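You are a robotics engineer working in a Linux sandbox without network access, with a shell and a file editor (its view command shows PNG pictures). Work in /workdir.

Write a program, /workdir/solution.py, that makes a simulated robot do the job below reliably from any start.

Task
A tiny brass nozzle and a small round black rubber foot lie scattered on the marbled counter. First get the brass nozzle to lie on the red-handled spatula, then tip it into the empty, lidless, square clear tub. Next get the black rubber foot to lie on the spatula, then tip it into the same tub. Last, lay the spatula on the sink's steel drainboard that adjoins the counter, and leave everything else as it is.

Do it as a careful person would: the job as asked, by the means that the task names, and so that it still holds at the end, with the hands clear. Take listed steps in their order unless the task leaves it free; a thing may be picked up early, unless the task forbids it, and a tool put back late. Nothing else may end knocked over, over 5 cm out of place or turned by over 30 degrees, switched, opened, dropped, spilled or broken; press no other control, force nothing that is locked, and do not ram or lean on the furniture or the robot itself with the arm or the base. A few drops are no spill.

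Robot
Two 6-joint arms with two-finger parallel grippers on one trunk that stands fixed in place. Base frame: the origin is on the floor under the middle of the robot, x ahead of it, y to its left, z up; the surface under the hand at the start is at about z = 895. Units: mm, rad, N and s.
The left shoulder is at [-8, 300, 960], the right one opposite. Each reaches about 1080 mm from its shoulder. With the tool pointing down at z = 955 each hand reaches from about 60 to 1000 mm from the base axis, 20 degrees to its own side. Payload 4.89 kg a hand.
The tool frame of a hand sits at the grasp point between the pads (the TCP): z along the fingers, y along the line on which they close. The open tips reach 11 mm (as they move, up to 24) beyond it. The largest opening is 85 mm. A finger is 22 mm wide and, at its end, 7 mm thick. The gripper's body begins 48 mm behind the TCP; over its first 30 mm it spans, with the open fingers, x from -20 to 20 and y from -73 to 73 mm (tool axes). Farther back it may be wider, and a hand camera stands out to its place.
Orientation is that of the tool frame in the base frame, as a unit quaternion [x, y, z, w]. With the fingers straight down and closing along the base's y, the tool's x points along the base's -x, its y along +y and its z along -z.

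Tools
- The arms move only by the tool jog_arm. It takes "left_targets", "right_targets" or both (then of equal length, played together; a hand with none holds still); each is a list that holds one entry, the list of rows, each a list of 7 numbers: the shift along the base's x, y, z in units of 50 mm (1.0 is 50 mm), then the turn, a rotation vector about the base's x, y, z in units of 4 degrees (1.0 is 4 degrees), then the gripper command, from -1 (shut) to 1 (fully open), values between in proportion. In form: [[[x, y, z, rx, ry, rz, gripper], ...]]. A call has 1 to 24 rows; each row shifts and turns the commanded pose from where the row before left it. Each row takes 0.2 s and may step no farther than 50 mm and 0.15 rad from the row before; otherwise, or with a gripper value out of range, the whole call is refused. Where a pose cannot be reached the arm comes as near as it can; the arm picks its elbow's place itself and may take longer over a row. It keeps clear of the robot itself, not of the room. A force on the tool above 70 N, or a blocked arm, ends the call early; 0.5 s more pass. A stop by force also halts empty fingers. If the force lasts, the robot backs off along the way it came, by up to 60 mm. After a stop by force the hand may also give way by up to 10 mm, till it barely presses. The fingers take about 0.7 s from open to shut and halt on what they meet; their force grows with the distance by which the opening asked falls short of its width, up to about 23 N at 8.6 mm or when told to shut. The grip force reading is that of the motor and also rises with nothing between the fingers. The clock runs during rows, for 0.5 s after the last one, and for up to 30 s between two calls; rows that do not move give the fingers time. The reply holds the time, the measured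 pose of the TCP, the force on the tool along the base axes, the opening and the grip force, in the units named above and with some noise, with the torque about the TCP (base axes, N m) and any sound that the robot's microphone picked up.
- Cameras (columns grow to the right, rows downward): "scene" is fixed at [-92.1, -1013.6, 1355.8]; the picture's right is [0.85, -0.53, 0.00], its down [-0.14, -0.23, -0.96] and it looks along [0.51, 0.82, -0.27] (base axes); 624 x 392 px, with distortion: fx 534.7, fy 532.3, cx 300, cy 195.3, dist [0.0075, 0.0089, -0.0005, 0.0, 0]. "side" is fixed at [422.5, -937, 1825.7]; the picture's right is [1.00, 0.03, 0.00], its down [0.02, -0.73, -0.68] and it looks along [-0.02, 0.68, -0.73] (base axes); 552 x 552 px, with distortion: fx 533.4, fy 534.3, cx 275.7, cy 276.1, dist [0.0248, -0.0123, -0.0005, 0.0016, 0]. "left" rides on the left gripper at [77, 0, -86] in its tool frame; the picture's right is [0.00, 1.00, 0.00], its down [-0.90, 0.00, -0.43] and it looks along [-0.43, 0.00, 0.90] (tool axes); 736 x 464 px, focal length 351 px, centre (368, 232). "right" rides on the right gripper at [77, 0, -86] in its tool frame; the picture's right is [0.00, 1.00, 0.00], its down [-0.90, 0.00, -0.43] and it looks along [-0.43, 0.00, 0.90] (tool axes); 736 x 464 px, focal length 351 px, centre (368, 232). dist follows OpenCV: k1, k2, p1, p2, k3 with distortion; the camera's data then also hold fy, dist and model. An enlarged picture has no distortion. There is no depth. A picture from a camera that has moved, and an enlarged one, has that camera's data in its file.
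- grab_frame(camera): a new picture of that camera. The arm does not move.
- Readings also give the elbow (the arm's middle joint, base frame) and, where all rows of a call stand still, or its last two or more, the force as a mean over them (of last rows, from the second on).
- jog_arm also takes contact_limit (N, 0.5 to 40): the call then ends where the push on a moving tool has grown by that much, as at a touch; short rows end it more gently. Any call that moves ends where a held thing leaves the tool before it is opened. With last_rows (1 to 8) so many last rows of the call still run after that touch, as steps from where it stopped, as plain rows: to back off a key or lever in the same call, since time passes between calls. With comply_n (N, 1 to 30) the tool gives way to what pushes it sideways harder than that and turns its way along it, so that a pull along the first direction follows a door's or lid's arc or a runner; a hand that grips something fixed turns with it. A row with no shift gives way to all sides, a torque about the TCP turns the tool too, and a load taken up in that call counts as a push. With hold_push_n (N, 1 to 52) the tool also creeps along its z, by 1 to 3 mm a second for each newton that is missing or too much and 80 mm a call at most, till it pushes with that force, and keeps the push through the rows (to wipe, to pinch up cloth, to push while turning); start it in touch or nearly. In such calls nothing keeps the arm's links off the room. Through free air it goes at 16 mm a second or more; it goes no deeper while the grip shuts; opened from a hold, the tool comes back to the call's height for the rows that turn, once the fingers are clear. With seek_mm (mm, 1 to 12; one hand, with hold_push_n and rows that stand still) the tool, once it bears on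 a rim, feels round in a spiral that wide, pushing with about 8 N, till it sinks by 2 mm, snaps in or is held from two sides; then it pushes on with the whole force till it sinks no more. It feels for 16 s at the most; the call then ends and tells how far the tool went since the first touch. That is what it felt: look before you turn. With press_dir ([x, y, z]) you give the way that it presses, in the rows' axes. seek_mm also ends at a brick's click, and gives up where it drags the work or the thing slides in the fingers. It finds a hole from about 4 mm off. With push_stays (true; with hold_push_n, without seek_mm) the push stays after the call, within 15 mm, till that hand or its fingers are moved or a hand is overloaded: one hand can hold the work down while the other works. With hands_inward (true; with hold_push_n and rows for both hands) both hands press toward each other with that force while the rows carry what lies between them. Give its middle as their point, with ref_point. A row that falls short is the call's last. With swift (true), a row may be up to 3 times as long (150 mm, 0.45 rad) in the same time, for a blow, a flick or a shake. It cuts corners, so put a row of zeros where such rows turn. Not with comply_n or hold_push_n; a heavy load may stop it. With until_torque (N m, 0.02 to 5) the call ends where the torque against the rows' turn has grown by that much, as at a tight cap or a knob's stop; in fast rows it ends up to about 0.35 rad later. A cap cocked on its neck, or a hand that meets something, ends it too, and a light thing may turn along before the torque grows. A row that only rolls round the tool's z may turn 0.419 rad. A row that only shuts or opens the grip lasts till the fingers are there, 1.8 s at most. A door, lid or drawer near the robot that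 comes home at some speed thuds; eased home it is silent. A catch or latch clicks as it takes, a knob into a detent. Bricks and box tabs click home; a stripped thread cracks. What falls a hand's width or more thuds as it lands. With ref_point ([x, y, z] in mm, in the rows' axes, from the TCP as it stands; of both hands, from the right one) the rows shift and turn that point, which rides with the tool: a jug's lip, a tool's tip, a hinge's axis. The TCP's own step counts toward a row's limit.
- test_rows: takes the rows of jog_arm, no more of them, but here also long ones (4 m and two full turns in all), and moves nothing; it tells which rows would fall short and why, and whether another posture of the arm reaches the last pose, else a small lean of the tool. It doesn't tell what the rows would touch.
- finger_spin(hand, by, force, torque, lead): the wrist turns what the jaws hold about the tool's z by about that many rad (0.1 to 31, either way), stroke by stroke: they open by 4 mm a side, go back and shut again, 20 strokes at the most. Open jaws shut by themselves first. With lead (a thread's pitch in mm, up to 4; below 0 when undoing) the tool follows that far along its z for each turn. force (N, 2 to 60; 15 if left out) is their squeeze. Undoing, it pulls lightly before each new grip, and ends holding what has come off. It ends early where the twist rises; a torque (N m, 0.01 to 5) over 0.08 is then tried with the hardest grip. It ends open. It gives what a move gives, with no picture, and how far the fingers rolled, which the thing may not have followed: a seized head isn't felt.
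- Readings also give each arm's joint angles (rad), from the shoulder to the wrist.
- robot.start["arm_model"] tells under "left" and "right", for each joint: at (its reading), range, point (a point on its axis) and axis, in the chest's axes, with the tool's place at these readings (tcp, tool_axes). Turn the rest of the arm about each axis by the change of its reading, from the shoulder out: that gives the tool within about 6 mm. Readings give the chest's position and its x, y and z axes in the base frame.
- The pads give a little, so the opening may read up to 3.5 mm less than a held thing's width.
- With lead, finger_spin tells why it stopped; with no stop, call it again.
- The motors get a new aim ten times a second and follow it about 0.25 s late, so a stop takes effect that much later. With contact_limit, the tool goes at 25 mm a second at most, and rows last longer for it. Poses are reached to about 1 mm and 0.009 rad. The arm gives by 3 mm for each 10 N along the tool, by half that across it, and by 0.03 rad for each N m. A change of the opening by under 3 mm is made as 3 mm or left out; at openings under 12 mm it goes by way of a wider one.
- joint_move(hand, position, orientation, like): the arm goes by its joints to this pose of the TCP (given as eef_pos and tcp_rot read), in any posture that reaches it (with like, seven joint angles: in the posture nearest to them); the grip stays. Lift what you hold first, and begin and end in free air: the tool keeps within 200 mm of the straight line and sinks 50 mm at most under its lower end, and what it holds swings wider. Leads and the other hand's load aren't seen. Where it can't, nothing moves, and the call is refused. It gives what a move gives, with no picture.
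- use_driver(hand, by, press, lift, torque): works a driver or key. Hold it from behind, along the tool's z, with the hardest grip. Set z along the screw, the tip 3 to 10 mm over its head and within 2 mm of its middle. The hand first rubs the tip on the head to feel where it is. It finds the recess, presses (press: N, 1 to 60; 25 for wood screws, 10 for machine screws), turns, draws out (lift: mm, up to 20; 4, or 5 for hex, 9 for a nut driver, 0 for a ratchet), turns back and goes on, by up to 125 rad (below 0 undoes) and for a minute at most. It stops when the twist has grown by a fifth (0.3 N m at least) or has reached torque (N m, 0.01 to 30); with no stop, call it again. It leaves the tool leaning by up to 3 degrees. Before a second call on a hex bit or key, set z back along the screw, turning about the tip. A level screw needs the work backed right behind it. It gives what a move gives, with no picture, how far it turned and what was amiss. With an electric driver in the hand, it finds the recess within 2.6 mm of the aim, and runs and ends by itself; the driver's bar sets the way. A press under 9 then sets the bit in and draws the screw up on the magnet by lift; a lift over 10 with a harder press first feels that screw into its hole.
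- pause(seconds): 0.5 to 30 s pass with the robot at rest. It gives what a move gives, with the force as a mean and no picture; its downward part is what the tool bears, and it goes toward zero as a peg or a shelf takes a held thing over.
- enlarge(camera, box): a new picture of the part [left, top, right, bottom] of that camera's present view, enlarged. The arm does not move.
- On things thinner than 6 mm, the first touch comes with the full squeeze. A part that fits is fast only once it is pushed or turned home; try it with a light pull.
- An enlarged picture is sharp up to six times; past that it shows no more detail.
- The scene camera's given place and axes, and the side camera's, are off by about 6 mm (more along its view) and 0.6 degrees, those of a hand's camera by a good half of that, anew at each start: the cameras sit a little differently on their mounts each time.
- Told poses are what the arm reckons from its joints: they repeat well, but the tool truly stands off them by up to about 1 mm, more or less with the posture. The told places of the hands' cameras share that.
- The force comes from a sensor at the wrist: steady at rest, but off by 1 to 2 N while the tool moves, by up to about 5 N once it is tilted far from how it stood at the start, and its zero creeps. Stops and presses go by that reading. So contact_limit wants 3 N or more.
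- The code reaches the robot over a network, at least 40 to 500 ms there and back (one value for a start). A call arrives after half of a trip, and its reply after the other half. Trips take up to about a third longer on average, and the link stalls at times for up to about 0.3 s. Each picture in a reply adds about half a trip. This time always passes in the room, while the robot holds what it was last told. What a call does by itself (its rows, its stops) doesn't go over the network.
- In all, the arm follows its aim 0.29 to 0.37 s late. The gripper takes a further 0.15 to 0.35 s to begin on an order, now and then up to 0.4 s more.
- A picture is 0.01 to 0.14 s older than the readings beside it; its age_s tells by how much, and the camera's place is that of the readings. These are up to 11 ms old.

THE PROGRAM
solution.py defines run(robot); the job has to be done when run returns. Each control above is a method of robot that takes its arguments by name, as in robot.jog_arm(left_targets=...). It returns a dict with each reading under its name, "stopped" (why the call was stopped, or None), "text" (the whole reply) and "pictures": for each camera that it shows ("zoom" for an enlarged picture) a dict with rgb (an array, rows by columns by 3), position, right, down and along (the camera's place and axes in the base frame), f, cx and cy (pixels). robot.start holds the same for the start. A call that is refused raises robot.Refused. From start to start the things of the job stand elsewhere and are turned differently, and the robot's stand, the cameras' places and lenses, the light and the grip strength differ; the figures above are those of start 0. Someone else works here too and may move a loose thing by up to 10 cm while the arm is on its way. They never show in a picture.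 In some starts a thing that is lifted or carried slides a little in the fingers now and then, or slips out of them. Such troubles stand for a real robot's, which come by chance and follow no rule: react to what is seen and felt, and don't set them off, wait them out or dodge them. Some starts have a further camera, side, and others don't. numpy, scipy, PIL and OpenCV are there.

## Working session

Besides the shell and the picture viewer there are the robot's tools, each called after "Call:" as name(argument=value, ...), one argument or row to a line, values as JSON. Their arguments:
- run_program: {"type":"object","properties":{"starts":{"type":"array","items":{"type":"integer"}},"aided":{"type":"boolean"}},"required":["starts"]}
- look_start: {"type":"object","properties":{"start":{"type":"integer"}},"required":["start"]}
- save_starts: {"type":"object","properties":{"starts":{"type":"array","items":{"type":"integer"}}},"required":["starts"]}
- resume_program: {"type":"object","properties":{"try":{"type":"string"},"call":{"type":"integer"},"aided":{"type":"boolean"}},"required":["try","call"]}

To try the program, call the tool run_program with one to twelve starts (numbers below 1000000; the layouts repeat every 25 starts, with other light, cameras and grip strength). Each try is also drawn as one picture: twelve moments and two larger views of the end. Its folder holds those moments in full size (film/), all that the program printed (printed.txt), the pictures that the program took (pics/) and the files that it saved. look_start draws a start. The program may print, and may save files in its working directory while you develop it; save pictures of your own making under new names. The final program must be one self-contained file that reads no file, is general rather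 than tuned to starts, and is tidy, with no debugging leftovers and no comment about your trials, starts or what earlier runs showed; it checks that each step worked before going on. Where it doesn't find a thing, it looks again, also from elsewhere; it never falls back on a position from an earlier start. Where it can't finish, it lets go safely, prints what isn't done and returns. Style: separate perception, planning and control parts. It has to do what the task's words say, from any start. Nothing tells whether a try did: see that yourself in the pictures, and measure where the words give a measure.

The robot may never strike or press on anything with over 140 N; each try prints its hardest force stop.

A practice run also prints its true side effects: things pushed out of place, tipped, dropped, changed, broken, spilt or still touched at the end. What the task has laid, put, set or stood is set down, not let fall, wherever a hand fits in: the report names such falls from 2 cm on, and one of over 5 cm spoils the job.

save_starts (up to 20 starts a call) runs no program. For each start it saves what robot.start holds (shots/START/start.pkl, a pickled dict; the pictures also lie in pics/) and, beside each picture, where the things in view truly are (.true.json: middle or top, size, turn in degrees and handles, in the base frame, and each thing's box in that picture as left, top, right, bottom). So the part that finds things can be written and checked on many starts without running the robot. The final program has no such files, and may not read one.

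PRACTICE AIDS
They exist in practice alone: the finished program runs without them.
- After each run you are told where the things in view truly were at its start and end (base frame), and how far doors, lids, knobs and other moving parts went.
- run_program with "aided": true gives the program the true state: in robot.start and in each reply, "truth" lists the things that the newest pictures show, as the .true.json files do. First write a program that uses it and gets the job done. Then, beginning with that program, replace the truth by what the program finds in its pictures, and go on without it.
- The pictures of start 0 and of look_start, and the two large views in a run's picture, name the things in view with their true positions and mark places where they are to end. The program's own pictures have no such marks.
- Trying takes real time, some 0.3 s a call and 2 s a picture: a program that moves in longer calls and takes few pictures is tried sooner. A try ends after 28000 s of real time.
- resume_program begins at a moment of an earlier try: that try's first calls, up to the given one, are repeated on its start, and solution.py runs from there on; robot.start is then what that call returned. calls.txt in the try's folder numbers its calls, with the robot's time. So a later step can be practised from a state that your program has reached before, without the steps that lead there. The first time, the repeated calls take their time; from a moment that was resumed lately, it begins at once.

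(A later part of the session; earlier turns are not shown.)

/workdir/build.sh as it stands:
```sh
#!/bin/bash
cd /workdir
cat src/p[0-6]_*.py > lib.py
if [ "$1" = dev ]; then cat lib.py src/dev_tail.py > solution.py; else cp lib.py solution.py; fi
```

View /workdir/tmp/s854b.png

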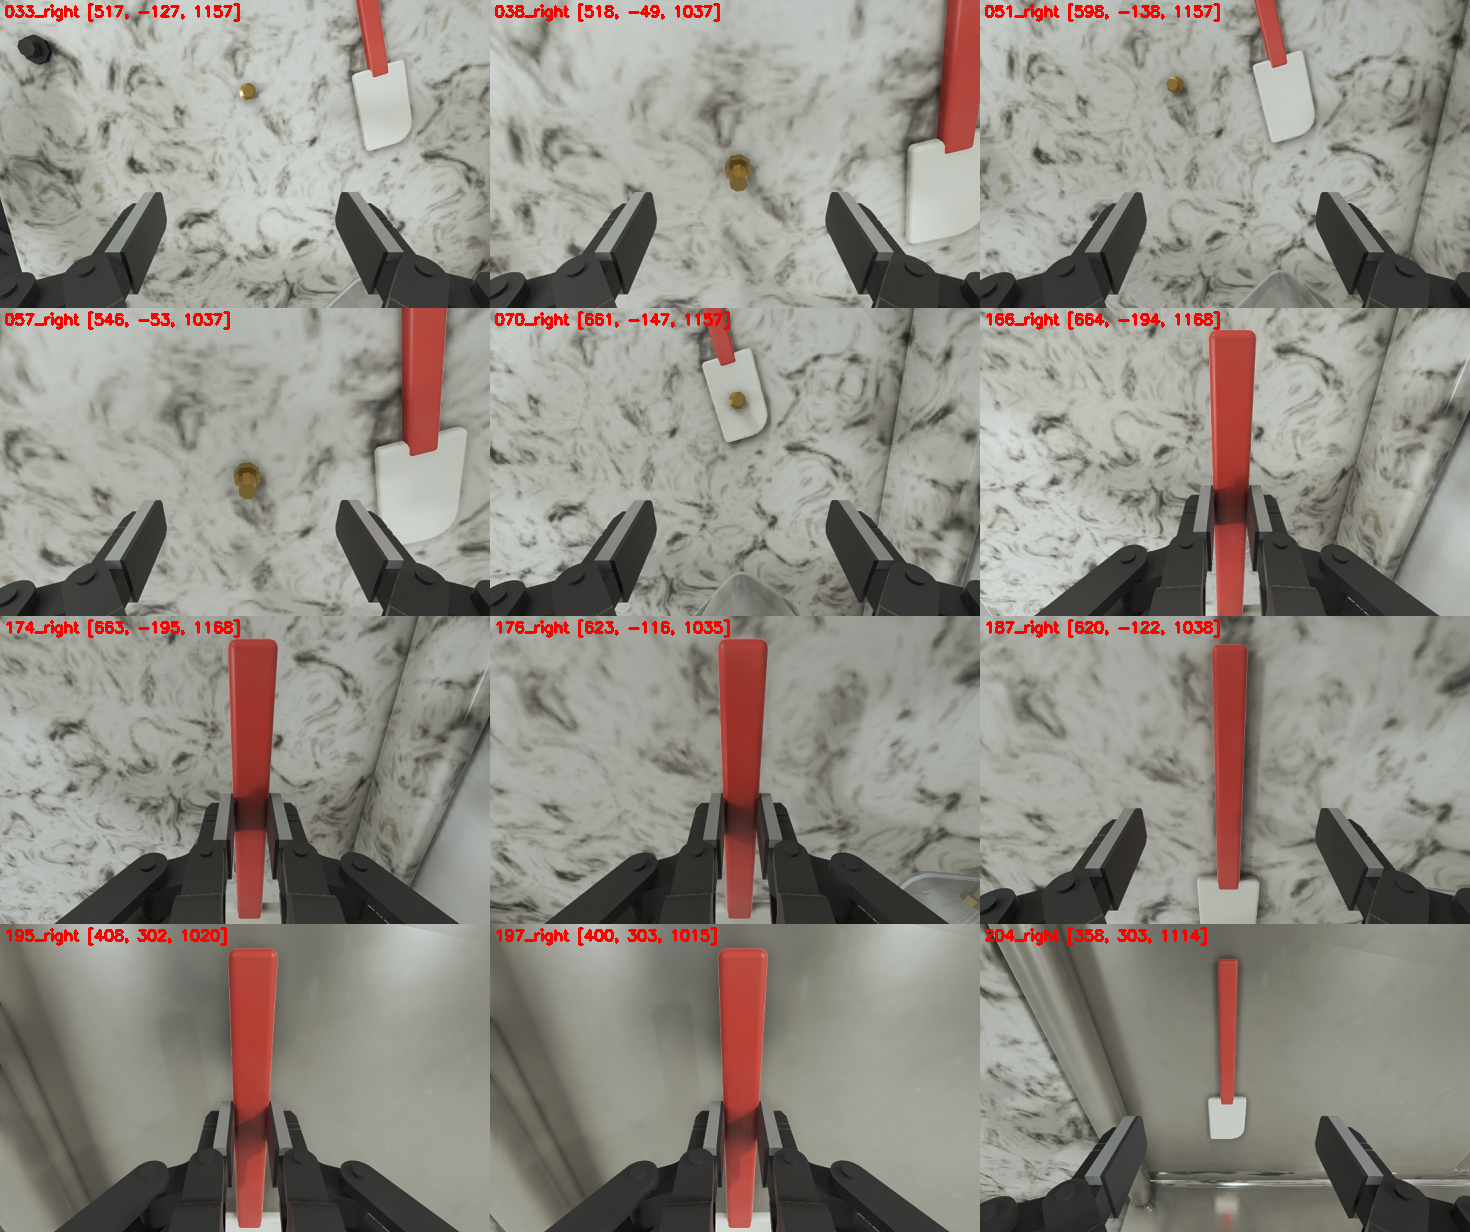

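```bash
cd /workdir && cat src/dev_tail.py | head -70; for d in runs/024_* runs/025_*; do if grep -q "slipped" $d/printed.txt; then echo "=== $d"; grep -B3 -A1 "slipped" $d/printed.txt | cut -c1-230; fi; done
```

```text
# ---- development logging only ----
_plain_run = run
def run(robot):
    import pickle, time, traceback
    np.set_printoptions(suppress=True, precision=1, linewidth=250)
    log = open('log.txt', 'w'); last = {}; n = [0]; views = []; clock = [0.0]
    short = {'spray jet': 'N', 'rubber foot': 'F', 'rubber spatula': 'S', 'small clear tub': 'T'}
    def truth(r):
        out = []
        for t in r.get('truth') or []:
            k = short.get(t['name'])
            if k:
                v = np.r_[t['centre'], t['yaw'], t.get('tilt', 0)]
                if k not in last or np.abs(v - last[k]).max() > 0.9:
                    out.append(f"{k}{v.round().astype(int)}"); last[k] = v
        return ' '.join(out)
    print('start', truth(robot.start), file=log)
    call = Link.call
    def logged(self, tool, **a):
        r = call(self, tool, **a); n[0] += 1
        side = 'left' if 'left_targets' in a or a.get('camera') == 'left' else 'right'
        l = self.limbs[side]; s = l.state(l.pose); clock[0] = r.get('clock', clock[0])
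        rows = len((a.get(side + '_targets') or [[]])[0])
        print(f"  #{n[0]} {clock[0]:.1f} {tool[:4]} {side[0]}{rows} {s[:3]} {np.degrees(s[3:]).round().astype(int)} w{l.opening} F{r.get(side + '_ft_force', '')} M{r.get(side + '_wrist_torque', '')} {(r.get('stopped') or '')[:150]} | {truth(r)} {'SOUND ' + str([x for x in r['text'].splitlines() if 'sound' in x.lower() or 'heard' in x.lower()]) if 'sound' in r['text'].lower() or 'heard' in r['text'].lower() else ''}", file=log, flush=True)
        return r
    Link.call = logged
    look = Hand.look
    def looked(self, mount, box=None):
        v = look(self, mount, box)
        p = {k: x for k, x in v.picture.items() if k != 'rgb'}
        p.update(png=cv2.imencode('.png', v.picture['rgb'])[1], hand=v.side, tcp=(self.limb.pose.place, v.tool_axes), name=n[0], mount=mount, truth=dict(last), other=(self.link.limbs['right'].pose.place, self.link.limbs['right'].pose.axes))
        views.append(p); return v
    Hand.look = looked
    def fmt(x):
        if isinstance(x, Pose): return f"{x.place} {np.degrees(x.heading):.1f}"
        if isinstance(x, Thing): return x.name
        if callable(x): return x.__name__
        return '' if isinstance(x, (View, list)) else str(x)
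    def trace(cls, name):
        f = getattr(cls, name)
        def g(self, *a, **k):
            if cls is Job: print(name, *map(fmt, a), file=log)
            try: r = f(self, *a, **k)
            except Setback as e:
                print(f' {name} SETBACK', e, file=log); raise
            if cls is not Job: print(f' {name}', *[fmt(x) for x in a if isinstance(x, (Thing, float))], '->', fmt(r), fmt(self.tub) if name == 'watch_tub' and r else '', file=log)
            return r
        setattr(cls, name, g)
    for name in ('seek', 'search', 'pick', 'put', 'tip', 'stand_up', 'check_tub', 'recover'): trace(Job, name)
    for name in ('sight', 'search', 'watch_tub'): trace(World, name)
    trace(Hand, 'touch'); trace(Limb, 'note_slope')
    try: _plain_run(robot)
    except Exception:
        print(traceback.format_exc()[-300:] if "looked" not in traceback.format_exc()[-20:] else ""); traceback.print_exc(file=log)
    pickle.dump({'views': views, 'start_truth': robot.start.get('truth') or []}, open('survey.pkl', 'wb'))
=== runs/024_start256
Looking again: something slipped out of the fingers.
Looking again: something slipped out of the fingers.
Looking again: something slipped out of the fingers.
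Both parts are in the tub and the spatula lies on the drainboard.
=== runs/024_start334
Looking again: something slipped out of the fingers.
Both parts are in the tub and the spatula lies on the drainboard.
=== runs/024_start360
Looking again: the spatula is not where it was.
Looking again: something slipped out of the fingers.
Both parts are in the tub and the spatula lies on the drainboard.
=== runs/025_start438
Looking again: something slipped out of the fingers.
Looking again: something slipped out of the fingers.
Both parts are in the tub and the spatula lies on the drainboard.
=== runs/025_start542
Looking again: the rubber foot is not where it was.
Looking again: something slipped out of the fingers.
Looking again: something slipped out of the fingers.
Both parts are in the tub and the spatula lies on the drainboard.
=== runs/025_start568
Looking again: something slipped out of the fingers.
Both parts are in the tub and the spatula lies on the drainboard.
```

```bash
cd /workdir && for d in 024_start256 024_start334 024_start360 025_start438 025_start542 025_start568; do echo "=== $d"; grep -B3 -A2 "left the tool" runs/$d/log.txt | cut -c1-260; done
```

```text
=== 024_start256
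  #82 167.2 jog_ r1 [ 544.2 -123.1  925.8] [-90   0   0] w46.3 F[-0.8, -0.1, -0.4] M[0.0, -0.1, -0.02]  |  
  #83 168.9 jog_ r1 [ 544.1 -123.2  925.9] [-90   0   0] w16.8 F[-0.8, -0.2, -0.4] M[0.03, -0.1, -0.01]  | F[ 544 -125  902 -151    1] 
put blade_spot
  #84 171.6 jog_ r17 [ 508.5 -232.9  960.3] [-106    0    0] w0.0 F[-0.8, 0.4, -0.2] M[-0.06, -0.1, -0.02] stopped in row 9 (right hand): the held thing left the tool; the commanded pose is now the measured one | F[ 526 -182  902 -160    0] 
 put SETBACK something slipped out of the fingers
recover
--
  #138 285.6 jog_ r1 [ 552.1 -272.3  919.7] [-120    0    0] w33.6 F[-1.1, 0.4, -0.3] M[-0.04, -0.15, 0.0]  |  
  #139 287.4 jog_ r1 [ 552.1 -272.2  919.8] [-120    0    0] w18.0 F[-1.1, 0.2, 0.3] M[-0.02, -0.12, -0.01]  |  
put drainboard_spot
  #140 291.5 jog_ r24 [534.9 -94.1 968.7] [-83   0   0] w0.0 F[-0.5, -1.1, -0.9] M[0.17, -0.07, -0.01] stopped in row 12 (right hand): the held thing left the tool; the commanded pose is now the measured one | S[ 534 -192  899  -94    0] 
 put SETBACK something slipped out of the fingers
recover
--
  #158 321.4 jog_ r1 [ 537.4 -144.9  919.5] [-94   0   0] w34.1 F[-1.0, -0.4, -0.3] M[0.07, -0.12, -0.01]  |  
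  #159 323.2 jog_ r1 [ 537.4 -144.9  919.6] [-94   0   0] w18.0 F[-0.9, 0.1, -0.3] M[0.04, -0.14, 0.0]  | S[ 534 -191  900  -94    0] 
put drainboard_spot
  #160 327.1 jog_ r24 [524.6  -3.2 969.6] [-64   0   0] w0.0 F[-1.3, -0.2, -0.1] M[0.04, -0.19, -0.01] stopped in row 11 (right hand): the held thing left the tool; the commanded pose is now the measured one | S[ 542 -102  899  -76    0] 
 put SETBACK something slipped out of the fingers
recover
=== 024_start334
  #33 53.2 jog_ r1 [ 328.3 -170.   928.7] [0 0 0] w38.0 F[0.6, -0.9, -0.3] M[0.13, 0.09, -0.01]  |  
  #34 54.9 jog_ r1 [ 328.3 -170.   928.7] [0 0 0] w10.8 F[0.7, -1.2, -0.4] M[0.17, 0.11, -0.01]  | N[ 329 -170  906  -91    0] 
put blade_spot
  #35 57.0 jog_ r12 [ 415.  -140.6  963.7] [0 0 0] w0.0 F[-0.2, -0.2, -0.1] M[0.02, -0.03, 0.01] stopped in row 8 (right hand): the held thing left the tool; the commanded pose is now the measured one | N[ 356 -161  906  -96    0] 
 put SETBACK something slipped out of the fingers
recover
=== 024_start360
  #133 259.0 jog_ r1 [ 539.1 -563.6  919.7] [120   0   0] w34.3 F[-0.2, -0.2, 0.7] M[0.05, -0.02, 0.01]  |  
  #134 260.3 jog_ r1 [ 539.1 -563.6  919.8] [120   0   0] w17.8 F[-0.1, 0.0, 0.9] M[0.03, 0.0, 0.0]  |  
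put drainboard_spot
  #135 262.9 jog_ r24 [ 520.6 -519.4  977.9] [126   0   0] w0.0 F[0.1, -0.4, 0.0] M[0.07, -0.01, 0.0] stopped in row 7 (right hand): the held thing left the tool; the commanded pose is now the measured one | S[ 519 -530  899  119    0] 
 put SETBACK something slipped out of the fingers
recover
=== 025_start438
  #114 222.7 jog_ r1 [ 419.7 -314.8  924.3] [-30   0   0] w33.5 F[-0.3, 0.2, -0.3] M[-0.04, -0.04, -0.02]  |  
  #115 223.8 jog_ r1 [ 421.2 -314.6  919.7] [-30   0   0] w33.5 F[-0.2, -0.4, -0.2] M[0.06, -0.03, -0.01]  |  
  #116 225.5 jog_ r1 [ 421.2 -314.6  919.7] [-30   0   0] w18.0 F[-0.2, -0.4, 0.2] M[0.04, -0.07, 0.01]  | S[ 461 -338  900  -30    0] 
  #117 227.3 jog_ r16 [ 420.6 -314.6 1003.8] [-30   0   0] w0.0 F[-0.2, 0.3, -0.6] M[-0.05, -0.04, -0.03] stopped in row 4 (right hand): the held thing left the tool; the commanded pose is now the measured one | S[ 459 -337  899  -30    0] F[ 536 -383  910  -6
 tip SETBACK something slipped out of the fingers
recover
--
  #141 263.9 jog_ r1 [ 418.5 -314.5  924.6] [-30   0   0] w33.5 F[-0.6, 0.3, -0.5] M[-0.06, -0.08, -0.01]  |  
  #142 265.0 jog_ r1 [ 418.7 -314.5  919.6] [-30   0   0] w33.5 F[-0.3, 0.0, 0.1] M[-0.01, -0.04, 0.0]  |  
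  #143 266.7 jog_ r1 [ 418.7 -314.5  919.5] [-30   0   0] w18.0 F[-0.3, 0.1, 0.2] M[-0.02, -0.06, -0.01]  | S[ 459 -337  900  -30    0] 
  #144 268.5 jog_ r16 [ 418.5 -313.9 1014.7] [-30   0   0] w0.0 F[0.0, 0.2, -0.1] M[-0.02, 0.01, -0.02] stopped in row 5 (right hand): the held thing left the tool; the commanded pose is now the measured one | S[ 454 -335  899  -30    0] F[ 534 -383  910  -64 
 tip SETBACK something slipped out of the fingers
recover
=== 025_start542
  #104 196.6 jog_ r1 [ 547.  -487.6  923.8] [121   0   0] w34.3 F[-0.4, -0.1, -0.4] M[0.04, -0.06, -0.03]  |  
  #105 197.5 jog_ r1 [ 547.2 -487.8  920.7] [120   0   0] w34.3 F[-0.1, -0.1, -0.1] M[0.03, -0.02, -0.03]  |  
  #106 199.0 jog_ r1 [ 547.  -487.6  919.5] [120   0   0] w18.0 F[-0.6, -0.2, 0.0] M[0.05, -0.08, -0.01]  |  
  #107 200.7 jog_ r20 [ 541.5 -482.   984.3] [118   0   0] w0.0 F[-0.4, 0.2, 0.4] M[0.01, -0.05, -0.03] stopped in row 5 (right hand): the held thing left the tool; the commanded pose is now the measured one | S[ 526 -456  899  119    0] F[ 483 -379  910   69 
 tip SETBACK something slipped out of the fingers
recover
--
  #131 248.4 jog_ r1 [ 549.3 -497.7  924. ] [119   0   0] w34.1 F[-0.3, -0.2, 0.0] M[0.04, -0.03, -0.02]  |  
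  #132 249.3 jog_ r1 [ 549.3 -496.4  920.2] [119   0   0] w34.1 F[-0.5, 0.1, 0.5] M[-0.01, -0.08, -0.01]  |  
  #133 250.9 jog_ r1 [ 549.3 -496.5  920.2] [119   0   0] w18.0 F[-0.4, -0.2, 0.4] M[0.06, -0.07, 0.0]  | S[ 527 -456  899  119    0] 
  #134 252.9 jog_ r19 [ 548.3 -497.8 1042.6] [119   0   0] w0.0 F[0.0, 0.0, 0.0] M[0.0, 0.0, -0.03] stopped in row 6 (right hand): the held thing left the tool; the commanded pose is now the measured one | S[ 529 -465  899  114    0] F[ 498 -364  910   61    0
 tip SETBACK something slipped out of the fingers
recover
=== 025_start568
  #122 228.5 jog_ r1 [ 546.4 -130.   919.9] [89  0  0] w34.4 F[-0.7, 0.2, 0.1] M[-0.03, -0.09, 0.04]  |  
  #123 230.1 jog_ r1 [ 546.3 -130.   920. ] [89  0  0] w18.0 F[-0.7, 0.4, 0.4] M[-0.05, -0.08, 0.04]  | S[546 -86 900  89   0] 
put drainboard_spot
  #124 234.0 jog_ r24 [473.8 -30.6 976.5] [55  0  0] w0.0 F[-0.3, -0.5, -0.2] M[0.1, -0.02, 0.01] stopped in row 11 (right hand): the held thing left the tool; the commanded pose is now the measured one | S[510 -22 899  64   0] 
 put SETBACK something slipped out of the fingers
recover
```

```bash
cd /workdir && ./build.sh dev
```

```text
(no output)
```

Call:
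run_program(
  starts=[906,854],
  aided=true,
)

```text
start 906: the program ran to its end; ended at 258 s after 131 calls; force stops 0; side effects: none; picture: runs/027_start906/film.png
truly, at the start (base frame, mm): spray jet middle [445.0, -14.0, 906.0], turned -161.0 degrees; rubber spatula middle [329.0, -162.0, 899.0], turned -12.0 degrees; small clear tub middle [695.0, -447.0, 957.0], turned -43.0 degrees; rubber foot middle [544.0, -125.0, 902.0], turned -151.0 degrees; clean side drainboard top [530.0, 442.0, 872.0], turned -180.0 degrees; capped wall faucet cold handle middle [794.0, -337.0, 1305.0], turned to 0.0 degrees (shut 0.0, open 90.0); capped wall faucet hot handle middle [794.0, -103.0, 1305.0], turned to 0.0 degrees (shut 0.0, open 90.0)
truly, at the end (base frame, mm): spray jet middle [695.0, -403.0, 907.0], turned -155.0 degrees; rubber spatula middle [539.0, 304.0, 876.0], turned 0.0 degrees; small clear tub middle [695.0, -447.0, 957.0], turned -43.0 degrees; rubber foot middle [720.0, -494.0, 909.0], turned 99.0 degrees; clean side drainboard top [530.0, 442.0, 872.0], turned -180.0 degrees
truly, parts that move: capped wall faucet cold handle turns from 0 (shut) to 90 (open) degrees: 0 at the start, 0 to 0 on the way, 0 at the end; capped wall faucet hot handle turns from 0 (shut) to 90 (open) degrees: 0 at the start, 0 to 0 on the way, 0 at the end
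Both parts are in the tub and the spatula lies on the drainboard.

start 854: the program ran to its end; ended at 344 s after 149 calls; force stops 0; side effects: none; picture: runs/027_start854/film.png
truly, at the start (base frame, mm): spray jet middle [517.0, -128.0, 906.0], turned 123.0 degrees; rubber spatula middle [637.0, -65.0, 899.0], turned -74.0 degrees; small clear tub middle [665.0, -432.0, 957.0], turned -129.0 degrees; rubber foot middle [304.0, -85.0, 902.0], turned -51.0 degrees; clean side drainboard top [530.0, 442.0, 872.0], turned 180.0 degrees; capped wall faucet hot handle middle [794.0, -104.0, 1305.0], turned to 0.0 degrees (shut 0.0, open 90.0)
truly, at the end (base frame, mm): spray jet middle [703.0, -403.0, 907.0], turned 133.0 degrees; rubber spatula middle [532.0, 301.0, 876.0], turned 1.0 degrees; small clear tub middle [665.0, -432.0, 957.0], turned -129.0 degrees; rubber foot middle [666.0, -472.0, 906.0], turned 65.0 degrees; clean side drainboard top [530.0, 442.0, 872.0], turned 180.0 degrees
truly, parts that move: capped wall faucet hot handle turns from 0 (shut) to 90 (open) degrees: 0 at the start, 0 to 0 on the way, 0 at the end; capped wall faucet cold handle turns from 0 (shut) to 90 (open) degrees: 0 at the start, 0 to 0 on the way, 0 at the end
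Looking again: something slipped out of the fingers.
Both parts are in the tub and the spatula lies on the drainboard.
```

```bash
cd /workdir && ./build.sh && md5sum solution.py && for d in runs/027_*; do echo "=== $d"; cat $d/printed.txt; grep -B4 -A12 "SETBACK something" $d/log.txt | cut -c1-240; done
```

```text
7a18e581318870f6f684678d56cc1d1c  solution.py
=== runs/027_start854
Looking again: something slipped out of the fingers.
Both parts are in the tub and the spatula lies on the drainboard.
  #119 276.9 jog_ r1 [ 580.6 -192.7  919.7] [-119    0    0] w33.5 F[0.6, 0.6, 0.0] M[-0.07, 0.08, 0.01]  |  
  #120 278.7 jog_ r1 [ 580.7 -192.7  919.9] [-119    0    0] w18.1 F[0.4, 0.5, 0.3] M[-0.11, 0.08, 0.03]  | S[ 558 -235  900 -119    0] 
put drainboard_spot
  #121 282.3 jog_ r24 [ 567.8 -126.8  973.9] [-104    0    0] w0.0 F[-0.3, 0.2, -0.5] M[0.03, -0.05, 0.03] stopped in row 7 (right hand): the held thing left the tool; the commanded pose is now the measured one | S[ 575 -217  899 -127    0]
 put SETBACK something slipped out of the fingers
recover
  #122 284.2 jog_ r1 [ 567.7 -126.5  973.9] [-104    0    0] w40.0 F[0.2, 0.5, -0.9] M[-0.03, 0.03, 0.03]  |  
  #123 285.5 jog_ r1 [ 567.5 -126.8 1006. ] [-104    0    0] w40.0 F[-0.5, 1.3, -0.2] M[-0.18, -0.05, 0.03]  |  
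  #124 287.4 jog_ r1 [ 567.4 -126.7 1006.3] [-104    0    0] w85.3 F[-0.1, 0.7, 0.3] M[-0.08, -0.02, 0.03]  |  
seek spatula
search spatula 
  #125 290.6 jog_ r8 [ 559.8  -60.4 1155.1] [-50   6  -8] w85.3 F[0.5, 0.2, -0.2] M[0.0, 0.07, 0.03]  |  
  #126 290.6 grab r0 [ 559.8  -60.4 1155.1] [-50   6  -8] w85.3 F M  |  
 watch_tub -> False 
  #127 294.2 jog_ r8 [ 550.6 -210.1 1199.7] [-90   0 -25] w85.3 F[1.1, 0.1, 1.0] M[-0.07, 0.14, 0.09]  |  
  #128 294.2 grab r0 [ 550.6 -210.1 1199.7] [-90   0 -25] w85.3 F M  |  
 watch_tub -> False 
=== runs/027_start906
Both parts are in the tub and the spatula lies on the drainboard.
```

```bash
cd /workdir && python3 - <<'EOF'
def rd(p):
    out=[];t0=0
    for l in open(p):
        a=l.split(); t=float(a[1]); out.append(f"{a[0]}:{a[3][0]}{t-t0:.1f}"); t0=t
    return out
for p in ('runs/026_start906/calls.txt','runs/027_start906/calls.txt','runs/026_start854/calls.txt'):
    print(p); print(' '.join(rd(p)[23:]))
EOF
```

```text
runs/026_start906/calls.txt
24:j12.1 25:g0.1 26:g0.3 27:j2.0 28:g0.1 29:j2.8 30:g0.1 31:j4.5 32:j1.0 33:j1.0 34:j1.5 35:j3.2 36:j1.8 37:j1.6 38:j0.9 39:j1.6 40:j2.7 41:g0.1 42:g0.3 43:j2.0 44:g0.1 45:j2.0 46:g0.1 47:j4.5 48:j1.0 49:j0.9 50:j1.6 51:j5.7 52:j1.1 53:g0.1 54:j1.2 55:g0.2 56:j3.9 57:e0.1 58:j6.6 59:p1.7 60:j3.6 61:j3.8 62:g0.1 63:j4.2 64:g0.1 65:j4.9 66:j1.4 67:j0.9 68:j1.7 69:j2.7 70:g0.2 71:j3.0 72:g0.1 73:g0.3 74:j2.2 75:g0.1 76:j2.9 77:g0.1 78:j4.9 79:j0.9 80:j1.0 81:j1.7 82:j4.6 83:j3.9 84:j1.6 85:j0.9 86:j1.5 87:j4.2 88:g0.1 89:g0.3 90:j3.1 91:g0.2 92:j1.9 93:g0.1 94:j4.8 95:j0.9 96:j1.0 97:j1.3 98:j4.5 99:g0.1 100:j3.9 101:e0.2 102:j6.5 103:p1.6 104:j3.6 105:j3.8 106:g0.1 107:j4.5 108:g0.1 109:j5.0 110:j1.4 111:j0.9 112:j1.6 113:j2.9 114:g0.1 115:j2.4 116:g0.1 117:j2.0 118:g0.1 119:j4.8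 120:j0.9 121:j1.0 122:j1.3 123:j6.4 124:j2.0 125:g0.1 126:j3.0 127:g0.1 128:j3.4 129:g0.2 130:j5.5 131:j1.4 132:j1.1 133:j1.5 134:j1.9 135:g0.1
runs/027_start906/calls.txt
24:j14.3 25:g0.2 26:g0.3 27:j2.8 28:g0.2 29:j2.8 30:g0.1 31:j4.6 32:j0.9 33:j0.9 34:j1.6 35:j3.2 36:j4.8 37:j1.5 38:j0.9 39:j1.5 40:j2.2 41:g0.1 42:g0.3 43:j2.2 44:g0.1 45:j2.0 46:g0.1 47:j4.6 48:j0.9 49:j0.9 50:j1.6 51:j5.7 52:j1.2 53:g0.1 54:j1.5 55:g0.2 56:j3.9 57:e0.1 58:j6.7 59:p1.6 60:j3.6 61:j3.8 62:g0.1 63:j4.8 64:g0.2 65:j4.7 66:j1.4 67:j1.1 68:j1.7 69:j3.0 70:g0.1 71:j3.0 72:g0.2 73:g0.3 74:j2.3 75:g0.1 76:j3.1 77:g0.2 78:j4.4 79:j0.9 80:j1.0 81:j2.2 82:j4.5 83:j4.9 84:j1.3 85:j1.0 86:j1.3 87:j4.2 88:g0.1 89:g0.3 90:j3.3 91:g0.1 92:j2.0 93:g0.1 94:j4.8 95:j0.9 96:j1.0 97:j1.3 98:j4.6 99:g0.1 100:j3.9 101:e0.1 102:j6.7 103:p1.6 104:j3.6 105:j3.8 106:g0.1 107:j4.6 108:g0.1 109:j5.0 110:j1.4 111:j0.9 112:j1.6 113:j3.0 114:g0.1 115:j2.5 116:g0.1 117:j2.0 118:g0.1 119:j4.4 120:j0.9 121:j1.0 122:j1.3 123:j6.7 124:j2.1 125:g0.1 126:j5.8 127:j1.4 128:j1.0 129:j1.7 130:j1.9 131:g0.1
runs/026_start854/calls.txt
24:j12.4 25:g0.4 26:g0.7 27:j2.5 28:g0.4 29:j3.2 30:g0.4 31:j5.2 32:j1.3 33:j1.3 34:j1.9 35:j2.6 36:j1.9 37:j1.3 38:j2.3 39:j1.7 40:g0.4 41:g0.7 42:j2.5 43:g0.4 44:j3.1 45:g0.5 46:j5.1 47:j1.3 48:j1.4 49:j1.9 50:j3.2 51:j1.9 52:j1.3 53:j1.9 54:j1.7 55:g0.4 56:g0.7 57:j2.4 58:g0.4 59:j2.5 60:g0.4 61:j5.2 62:j1.3 63:j1.5 64:j1.9 65:j6.1 66:j1.3 67:g0.4 68:j4.8 69:e0.4 70:j7.5 71:p1.9 72:j4.0 73:j4.3 74:g0.4 75:j4.4 76:g0.4 77:j5.8 78:j1.8 79:j1.3 80:j1.9 81:j3.4 82:g0.4 83:j4.7 84:g0.4 85:g0.7 86:j3.7 87:g0.4 88:j3.6 89:g0.5 90:j5.3 91:j1.3 92:j1.3 93:j1.9 94:j4.5 95:j5.5 96:j1.9 97:j1.3 98:j1.9 99:j1.9 100:g0.4 101:g0.7 102:j2.6 103:g0.4 104:j2.5 105:g0.4 106:j5.3 107:j1.3 108:j1.3 109:j1.9 110:j2.0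 111:j2.1 112:j1.3 113:j2.1 114:j2.9 115:g0.4 116:j4.4 117:g0.4 118:j4.8 119:g0.4 120:j3.3 121:g0.4 122:j4.3 123:g0.5 124:j3.0 125:g0.4 126:g0.7 127:j4.9 128:g0.4 129:j2.5 130:g0.4 131:j5.3 132:j1.3 133:j1.3 134:j1.9 135:j4.1 136:g0.4 137:j4.6 138:e0.5 139:j7.3 140:p2.0 141:j3.9 142:j4.3 143:g0.5 144:j4.7 145:g0.4 146:j5.5 147:j1.7 148:j1.3 149:j2.4 150:j3.4 151:g0.4 152:j3.2 153:g0.5 154:j2.4 155:g0.4 156:j5.2 157:j1.3 158:j1.4 159:j1.9 160:j7.1 161:j1.7 162:g0.5 163:j3.4 164:g0.4 165:j6.1 166:j1.7 167:j1.3 168:j2.1 169:j2.5 170:g0.4
```

```bash
cd /workdir && cat > solution.py <<'EOF'
def run(robot):
    s = robot.start
    print(s.get("stopped"), s["right_eef_pos"], s["right_gripper_width"])
    print([(t["name"], t["centre"], t.get("tilt")) for t in s.get("truth") or [] if t["name"] in ("spray jet", "rubber spatula")])
EOF
```

```text
(no output)
```

Call:
resume_program(
  try="026_start906",
  call=36,
  aided=true,
)

```text
start 906: the program ran to its end; ended at 65 s after 0 calls; force stops 0; side effects: none; picture: runs/028_start906/film.png
truly, at the start (base frame, mm): spray jet middle [445.0, -14.0, 906.0], turned -161.0 degrees; rubber spatula middle [329.0, -162.0, 899.0], turned -12.0 degrees; small clear tub middle [695.0, -447.0, 957.0], turned -43.0 degrees; rubber foot middle [544.0, -125.0, 902.0], turned -151.0 degrees; clean side drainboard top [530.0, 442.0, 872.0], turned -180.0 degrees; capped wall faucet cold handle middle [794.0, -337.0, 1305.0], turned to 0.0 degrees (shut 0.0, open 90.0); capped wall faucet hot handle middle [794.0, -103.0, 1305.0], turned to 0.0 degrees (shut 0.0, open 90.0)
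truly, at the end (base frame, mm): spray jet middle [413.0, -180.0, 914.0], turned -170.0 degrees; rubber spatula middle [329.0, -162.0, 899.0], turned -12.0 degrees; small clear tub middle [695.0, -447.0, 957.0], turned -43.0 degrees; rubber foot middle [544.0, -125.0, 902.0], turned -151.0 degrees; clean side drainboard top [530.0, 442.0, 872.0], turned -180.0 degrees
truly, parts that move: capped wall faucet cold handle turns from 0 (shut) to 90 (open) degrees: 0 at the start, 0 to 0 on the way, 0 at the end; capped wall faucet hot handle turns from 0 (shut) to 90 (open) degrees: 0 at the start, 0 to 0 on the way, 0 at the end
stopped in row 7 (right hand): the held thing left the tool; the commanded pose is now the measured one [412.3, -178.8, 954.0] 0.0
[('spray jet', [413.0, -180.0, 914.0], 0), ('rubber spatula', [329.0, -162.0, 899.0], 0)]
```

Call:
resume_program(
  try="026_start854",
  call=50,
  aided=true,
)

```text
start 854: the program ran to its end; ended at 102 s after 0 calls; force stops 0; side effects: none; picture: runs/029_start854/film.png
truly, at the start (base frame, mm): spray jet middle [517.0, -128.0, 906.0], turned 123.0 degrees; rubber spatula middle [637.0, -65.0, 899.0], turned -74.0 degrees; small clear tub middle [665.0, -432.0, 957.0], turned -129.0 degrees; rubber foot middle [304.0, -85.0, 902.0], turned -51.0 degrees; clean side drainboard top [530.0, 442.0, 872.0], turned 180.0 degrees; capped wall faucet hot handle middle [794.0, -104.0, 1305.0], turned to 0.0 degrees (shut 0.0, open 90.0)
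truly, at the end (base frame, mm): spray jet middle [660.0, -149.0, 914.0], turned 119.0 degrees; rubber spatula middle [637.0, -65.0, 899.0], turned -74.0 degrees; small clear tub middle [665.0, -432.0, 957.0], turned -129.0 degrees; rubber foot middle [304.0, -85.0, 902.0], turned -51.0 degrees; clean side drainboard top [530.0, 442.0, 872.0], turned 180.0 degrees; capped wall faucet hot handle middle [794.0, -104.0, 1305.0], turned to 0.0 degrees (shut 0.0, open 90.0); capped wall faucet cold handle middle [794.0, -337.0, 1305.0], turned to 0.0 degrees (shut 0.0, open 90.0)
truly, parts that move: capped wall faucet hot handle turns from 0 (shut) to 90 (open) degrees: 0 at the start, 0 to 0 on the way, 0 at the end; capped wall faucet cold handle turns from 0 (shut) to 90 (open) degrees: 0 at the start, 0 to 0 on the way, 0 at the end
stopped in row 8 (right hand): the held thing left the tool; the commanded pose is now the measured one [660.2, -148.0, 972.5] 0.0
[('spray jet', [660.0, -149.0, 914.0], 0), ('rubber spatula', [637.0, -65.0, 899.0], 0)]
```

```bash
cd /workdir && ./build.sh && md5sum solution.py && cmp solution.py tmp/solution_final_candidate.py && echo restored
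```

```text
7a18e581318870f6f684678d56cc1d1c  solution.py
restored
```

Call:
run_program(
  starts=[1036,1062,1088,1114,1140,1166,1192,1218,1244,1270,1296,1322],
  aided=false,
)

```text
start 1036: the program ran to its end; ended at 359 s after 170 calls; force stops 0; side effects: none; picture: runs/030_start1036/film.png
truly, at the start (base frame, mm): spray jet middle [393.0, -8.0, 906.0], turned 157.0 degrees; rubber spatula middle [343.0, -257.0, 899.0], turned -177.0 degrees; small clear tub middle [741.0, -325.0, 957.0], turned 112.0 degrees; rubber foot middle [705.0, -21.0, 902.0], turned 7.0 degrees; clean side drainboard top [530.0, 392.0, 872.0], turned -180.0 degrees; capped wall faucet cold handle middle [794.0, -387.0, 1305.0], turned to 0.0 degrees (shut 0.0, open 90.0); capped wall faucet hot handle middle [794.0, -153.0, 1305.0], turned to 0.0 degrees (shut 0.0, open 90.0)
truly, at the end (base frame, mm): spray jet middle [758.0, -371.0, 907.0], turned -90.0 degrees; rubber spatula middle [540.0, 253.0, 876.0], turned 0.0 degrees; small clear tub middle [741.0, -325.0, 957.0], turned 112.0 degrees; rubber foot middle [753.0, -283.0, 906.0], turned -14.0 degrees; clean side drainboard top [530.0, 392.0, 872.0], turned -180.0 degrees
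truly, parts that move: capped wall faucet cold handle turns from 0 (shut) to 90 (open) degrees: 0 at the start, 0 to 0 on the way, 0 at the end; capped wall faucet hot handle turns from 0 (shut) to 90 (open) degrees: 0 at the start, 0 to 0 on the way, 0 at the end
Looking again: something slipped out of the fingers.
Both parts are in the tub and the spatula lies on the drainboard.

start 1062: the program ran to its end; ended at 273 s after 128 calls; force stops 0; side effects: none; picture: runs/030_start1062/film.png
truly, at the start (base frame, mm): spray jet middle [388.0, -169.0, 906.0], turned 6.0 degrees; rubber spatula middle [440.0, -338.0, 899.0], turned 19.0 degrees; small clear tub middle [695.0, -300.0, 957.0], turned -148.0 degrees; rubber foot middle [706.0, -69.0, 902.0], turned 99.0 degrees; clean side drainboard top [530.0, 442.0, 872.0], turned -180.0 degrees; capped wall faucet cold handle middle [794.0, -337.0, 1305.0], turned to 0.0 degrees (shut 0.0, open 90.0)
truly, at the end (base frame, mm): spray jet middle [677.0, -327.0, 907.0], turned 13.0 degrees; rubber spatula middle [539.0, 298.0, 876.0], turned 0.0 degrees; small clear tub middle [695.0, -300.0, 957.0], turned -148.0 degrees; rubber foot middle [720.0, -258.0, 906.0], turned -35.0 degrees; clean side drainboard top [530.0, 442.0, 872.0], turned -180.0 degrees
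truly, parts that move: capped wall faucet cold handle turns from 0 (shut) to 90 (open) degrees: 0 at the start, 0 to 0 on the way, 0 at the end; capped wall faucet hot handle turns from 0 (shut) to 90 (open) degrees: 0 at the start, 0 to 0 on the way, 0 at the end
Both parts are in the tub and the spatula lies on the drainboard.

start 1088: the program ran to its end; ended at 319 s after 160 calls; force stops 0; side effects: none; picture: runs/030_start1088/film.png
truly, at the start (base frame, mm): spray jet middle [348.0, -83.0, 906.0], turned -46.0 degrees; rubber spatula middle [316.0, -198.0, 899.0], turned 15.0 degrees; small clear tub middle [613.0, -171.0, 957.0], turned -56.0 degrees; rubber foot middle [463.0, -105.0, 902.0], turned -38.0 degrees; clean side drainboard top [530.0, 442.0, 872.0], turned 180.0 degrees; capped wall faucet hot handle middle [794.0, -104.0, 1305.0], turned to 0.0 degrees (shut 0.0, open 90.0)
truly, at the end (base frame, mm): spray jet middle [656.0, -176.0, 910.0], turned 78.0 degrees; rubber spatula middle [537.0, 303.0, 876.0], turned 0.0 degrees; small clear tub middle [613.0, -171.0, 957.0], turned -56.0 degrees; rubber foot middle [612.0, -124.0, 906.0], turned 25.0 degrees; clean side drainboard top [530.0, 442.0, 872.0], turned 180.0 degrees
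truly, parts that move: capped wall faucet hot handle turns from 0 (shut) to 90 (open) degrees: 0 at the start, 0 to 0 on the way, 0 at the end; capped wall faucet cold handle turns from 0 (shut) to 90 (open) degrees: 0 at the start, 0 to 0 on the way, 0 at the end
Looking again: the spatula is not where it was.
Both parts are in the tub and the spatula lies on the drainboard.

start 1114: the program ran to its end; ended at 256 s after 129 calls; force stops 0; side effects: none; picture: runs/030_start1114/film.png
truly, at the start (base frame, mm): spray jet middle [510.0, -175.0, 906.0], turned -141.0 degrees; rubber spatula middle [364.0, -354.0, 899.0], turned -68.0 degrees; small clear tub middle [647.0, -483.0, 957.0], turned 29.0 degrees; rubber foot middle [671.0, 43.0, 902.0], turned 49.0 degrees; clean side drainboard top [530.0, 442.0, 872.0], turned -180.0 degrees; capped wall faucet cold handle middle [794.0, -337.0, 1305.0], turned to 0.0 degrees (shut 0.0, open 90.0); capped wall faucet hot handle middle [794.0, -103.0, 1305.0], turned to 0.0 degrees (shut 0.0, open 90.0)
truly, at the end (base frame, mm): spray jet middle [665.0, -447.0, 907.0], turned 138.0 degrees; rubber spatula middle [539.0, 299.0, 876.0], turned 0.0 degrees; small clear tub middle [647.0, -483.0, 957.0], turned 28.0 degrees; rubber foot middle [598.0, -471.0, 906.0], turned 125.0 degrees; clean side drainboard top [530.0, 442.0, 872.0], turned -180.0 degrees
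truly, parts that move: capped wall faucet cold handle turns from 0 (shut) to 90 (open) degrees: 0 at the start, 0 to 0 on the way, 0 at the end; capped wall faucet hot handle turns from 0 (shut) to 90 (open) degrees: 0 at the start, 0 to 0 on the way, 0 at the end
Both parts are in the tub and the spatula lies on the drainboard.

start 1140: the program ran to its end; ended at 413 s after 241 calls; force stops 0; side effects: none; picture: runs/030_start1140/film.png
truly, at the start (base frame, mm): spray jet middle [469.0, -116.0, 906.0], turned -145.0 degrees; rubber spatula middle [446.0, -281.0, 899.0], turned 1.0 degrees; small clear tub middle [490.0, -524.0, 957.0], turned -12.0 degrees; rubber foot middle [570.0, -183.0, 902.0], turned 172.0 degrees; clean side drainboard top [530.0, 442.0, 872.0], turned 180.0 degrees; capped wall faucet hot handle middle [794.0, -104.0, 1305.0], turned to 0.0 degrees (shut 0.0, open 90.0)
truly, at the end (base frame, mm): spray jet middle [487.0, -567.0, 907.0], turned -88.0 degrees; rubber spatula middle [533.0, 296.0, 876.0], turned 0.0 degrees; small clear tub middle [490.0, -524.0, 957.0], turned -12.0 degrees; rubber foot middle [437.0, -532.0, 910.0], turned 167.0 degrees; clean side drainboard top [530.0, 442.0, 872.0], turned 180.0 degrees
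truly, parts that move: capped wall faucet hot handle turns from 0 (shut) to 90 (open) degrees: 0 at the start, 0 to 0 on the way, 0 at the end; capped wall faucet cold handle turns from 0 (shut) to 90 (open) degrees: 0 at the start, 0 to 0 on the way, 0 at the end
Looking again: something slipped out of the fingers.
Looking again: something slipped out of the fingers.
Looking again: something slipped out of the fingers.
Looking again: something slipped out of the fingers.
Looking again: something slipped out of the fingers.
Both parts are in the tub and the spatula lies on the drainboard.

start 1166: the program ran to its end; ended at 384 s after 169 calls; force stops 0; side effects: none; picture: runs/030_start1166/film.png
truly, at the start (base frame, mm): spray jet middle [495.0, -33.0, 906.0], turned 122.0 degrees; rubber spatula middle [532.0, 80.0, 899.0], turned -10.0 degrees; small clear tub middle [470.0, -280.0, 957.0], turned -75.0 degrees; rubber foot middle [700.0, -15.0, 902.0], turned -166.0 degrees; clean side drainboard top [530.0, 442.0, 872.0], turned -180.0 degrees; capped wall faucet hot handle middle [794.0, -103.0, 1305.0], turned to 0.0 degrees (shut 0.0, open 90.0); capped wall faucet cold handle middle [794.0, -337.0, 1305.0], turned to 0.0 degrees (shut 0.0, open 90.0)
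truly, at the end (base frame, mm): spray jet middle [482.0, -276.0, 907.0], turned -175.0 degrees; rubber spatula middle [535.0, 307.0, 876.0], turned 20.0 degrees; small clear tub middle [470.0, -280.0, 957.0], turned -75.0 degrees; rubber foot middle [489.0, -330.0, 912.0], turned -179.0 degrees; clean side drainboard top [530.0, 442.0, 872.0], turned -180.0 degrees
truly, parts that move: capped wall faucet hot handle turns from 0 (shut) to 90 (open) degrees: 0 at the start, 0 to 0 on the way, 0 at the end; capped wall faucet cold handle turns from 0 (shut) to 90 (open) degrees: 0 at the start, 0 to 0 on the way, 0 at the end
Looking again: something slipped out of the fingers.
Both parts are in the tub and the spatula lies on the drainboard.

start 1192: the program ran to its end; ended at 278 s after 132 calls; force stops 0; side effects: none; picture: runs/030_start1192/film.png
truly, at the start (base frame, mm): spray jet middle [277.0, 13.0, 906.0], turned -87.0 degrees; rubber spatula middle [419.0, -326.0, 899.0], turned 152.0 degrees; small clear tub middle [707.0, -324.0, 957.0], turned -7.0 degrees; rubber foot middle [396.0, -126.0, 902.0], turned 101.0 degrees; clean side drainboard top [530.0, 392.0, 872.0], turned -180.0 degrees; capped wall faucet cold handle middle [794.0, -387.0, 1305.0], turned to 0.0 degrees (shut 0.0, open 90.0); capped wall faucet hot handle middle [794.0, -153.0, 1305.0], turned to 0.0 degrees (shut 0.0, open 90.0)
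truly, at the end (base frame, mm): spray jet middle [725.0, -294.0, 910.0], turned 46.0 degrees; rubber spatula middle [510.0, 316.0, 876.0], turned 120.0 degrees; small clear tub middle [707.0, -324.0, 957.0], turned -8.0 degrees; rubber foot middle [699.0, -294.0, 906.0], turned -18.0 degrees; clean side drainboard top [530.0, 392.0, 872.0], turned -180.0 degrees
truly, parts that move: capped wall faucet cold handle turns from 0 (shut) to 90 (open) degrees: 0 at the start, 0 to 0 on the way, 0 at the end; capped wall faucet hot handle turns from 0 (shut) to 90 (open) degrees: 0 at the start, 0 to 0 on the way, 0 at the end
Both parts are in the tub and the spatula lies on the drainboard.

start 1218: the program ran to its end; ended at 250 s after 128 calls; force stops 0; side effects: none; picture: runs/030_start1218/film.png
truly, at the start (base frame, mm): spray jet middle [458.0, -200.0, 906.0], turned 67.0 degrees; rubber spatula middle [548.0, -316.0, 899.0], turned 28.0 degrees; small clear tub middle [734.0, -63.0, 957.0], turned 94.0 degrees; rubber foot middle [415.0, -54.0, 902.0], turned -1.0 degrees; clean side drainboard top [530.0, 492.0, 872.0], turned -180.0 degrees
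truly, at the end (base frame, mm): spray jet middle [700.0, -21.0, 907.0], turned 35.0 degrees; rubber spatula middle [490.0, 356.0, 876.0], turned 20.0 degrees; small clear tub middle [734.0, -63.0, 957.0], turned 94.0 degrees; rubber foot middle [757.0, -34.0, 906.0], turned -144.0 degrees; clean side drainboard top [530.0, 492.0, 872.0], turned -180.0 degrees
truly, parts that move: capped wall faucet hot handle turns from 0 (shut) to 90 (open) degrees: 0 at the start, 0 to 0 on the way, 0 at the end; capped wall faucet cold handle turns from 0 (shut) to 90 (open) degrees: 0 at the start, 0 to 0 on the way, 0 at the end
Both parts are in the tub and the spatula lies on the drainboard.

start 1244: the program ran to its end; ended at 286 s after 146 calls; force stops 0; side effects: none; picture: runs/030_start1244/film.png
truly, at the start (base frame, mm): spray jet middle [346.0, -223.0, 906.0], turned 117.0 degrees; rubber spatula middle [315.0, 8.0, 899.0], turned -117.0 degrees; small clear tub middle [578.0, -303.0, 957.0], turned -63.0 degrees; rubber foot middle [660.0, 69.0, 902.0], turned -147.0 degrees; clean side drainboard top [530.0, 442.0, 872.0], turned -180.0 degrees; capped wall faucet hot handle middle [794.0, -103.0, 1305.0], turned to 0.0 degrees (shut 0.0, open 90.0)
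truly, at the end (base frame, mm): spray jet middle [620.0, -305.0, 907.0], turned 166.0 degrees; rubber spatula middle [538.0, 314.0, 876.0], turned 20.0 degrees; small clear tub middle [578.0, -303.0, 957.0], turned -63.0 degrees; rubber foot middle [579.0, -302.0, 910.0], turned -106.0 degrees; clean side drainboard top [530.0, 442.0, 872.0], turned -180.0 degrees
truly, parts that move: capped wall faucet hot handle turns from 0 (shut) to 90 (open) degrees: 0 at the start, 0 to 0 on the way, 0 at the end; capped wall faucet cold handle turns from 0 (shut) to 90 (open) degrees: 0 at the start, 0 to 0 on the way, 0 at the end
Both parts are in the tub and the spatula lies on the drainboard.

start 1270: the program ran to its end; ended at 277 s after 147 calls; force stops 0; side effects: none; picture: runs/030_start1270/film.png
truly, at the start (base frame, mm): spray jet middle [363.0, -89.0, 906.0], turned -9.0 degrees; rubber spatula middle [517.0, 22.0, 899.0], turned 175.0 degrees; small clear tub middle [691.0, -342.0, 957.0], turned -165.0 degrees; rubber foot middle [548.0, -210.0, 902.0], turned -25.0 degrees; clean side drainboard top [530.0, 392.0, 872.0], turned -180.0 degrees; capped wall faucet hot handle middle [794.0, -153.0, 1305.0], turned to 0.0 degrees (shut 0.0, open 90.0); capped wall faucet cold handle middle [794.0, -387.0, 1305.0], turned to 0.0 degrees (shut 0.0, open 90.0)
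truly, at the end (base frame, mm): spray jet middle [681.0, -367.0, 907.0], turned -37.0 degrees; rubber spatula middle [538.0, 253.0, 876.0], turned 0.0 degrees; small clear tub middle [691.0, -342.0, 957.0], turned -165.0 degrees; rubber foot middle [693.0, -324.0, 906.0], turned 53.0 degrees; clean side drainboard top [530.0, 392.0, 872.0], turned -180.0 degrees
truly, parts that move: capped wall faucet hot handle turns from 0 (shut) to 90 (open) degrees: 0 at the start, 0 to 0 on the way, 0 at the end; capped wall faucet cold handle turns from 0 (shut) to 90 (open) degrees: 0 at the start, 0 to 0 on the way, 0 at the end
Both parts are in the tub and the spatula lies on the drainboard.

start 1296: the program ran to its end; ended at 258 s after 138 calls; force stops 0; side effects: none; picture: runs/030_start1296/film.png
truly, at the start (base frame, mm): spray jet middle [407.0, -90.0, 906.0], turned -136.0 degrees; rubber spatula middle [578.0, -122.0, 899.0], turned 30.0 degrees; small clear tub middle [486.0, -480.0, 957.0], turned -16.0 degrees; rubber foot middle [597.0, 66.0, 902.0], turned -29.0 degrees; clean side drainboard top [530.0, 442.0, 872.0], turned 180.0 degrees
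truly, at the end (base frame, mm): spray jet middle [533.0, -452.0, 907.0], turned 51.0 degrees; rubber spatula middle [504.0, 349.0, 876.0], turned 40.0 degrees; small clear tub middle [486.0, -480.0, 957.0], turned -16.0 degrees; rubber foot middle [497.0, -454.0, 906.0], turned 168.0 degrees; clean side drainboard top [530.0, 442.0, 872.0], turned 180.0 degrees
truly, parts that move: capped wall faucet cold handle turns from 0 (shut) to 90 (open) degrees: 0 at the start, 0 to 0 on the way, 0 at the end; capped wall faucet hot handle turns from 0 (shut) to 90 (open) degrees: 0 at the start, 0 to 0 on the way, 0 at the end
Looking again: the spatula is not where it was.
Both parts are in the tub and the spatula lies on the drainboard.

start 1322: the program ran to its end; ended at 297 s after 163 calls; force stops 0; side effects: none; picture: runs/030_start1322/film.png
truly, at the start (base frame, mm): spray jet middle [411.0, -118.0, 906.0], turned -95.0 degrees; rubber spatula middle [643.0, -26.0, 899.0], turned 68.0 degrees; small clear tub middle [706.0, -328.0, 957.0], turned 91.0 degrees; rubber foot middle [655.0, -205.0, 902.0], turned -18.0 degrees; clean side drainboard top [530.0, 442.0, 872.0], turned 180.0 degrees; capped wall faucet hot handle middle [794.0, -104.0, 1305.0], turned to 0.0 degrees (shut 0.0, open 90.0)
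truly, at the end (base frame, mm): spray jet middle [733.0, -346.0, 907.0], turned -86.0 degrees; rubber spatula middle [558.0, 293.0, 876.0], turned 0.0 degrees; small clear tub middle [706.0, -329.0, 957.0], turned 91.0 degrees; rubber foot middle [707.0, -342.0, 906.0], turned -62.0 degrees; clean side drainboard top [530.0, 442.0, 872.0], turned 180.0 degrees
truly, parts that move: capped wall faucet hot handle turns from 0 (shut) to 90 (open) degrees: 0 at the start, 0 to 0 on the way, 0 at the end; capped wall faucet cold handle turns from 0 (shut) to 90 (open) degrees: 0 at the start, 0 to 0 on the way, 0 at the end
Looking again: something slipped out of the fingers.
Both parts are in the tub and the spatula lies on the drainboard.
```

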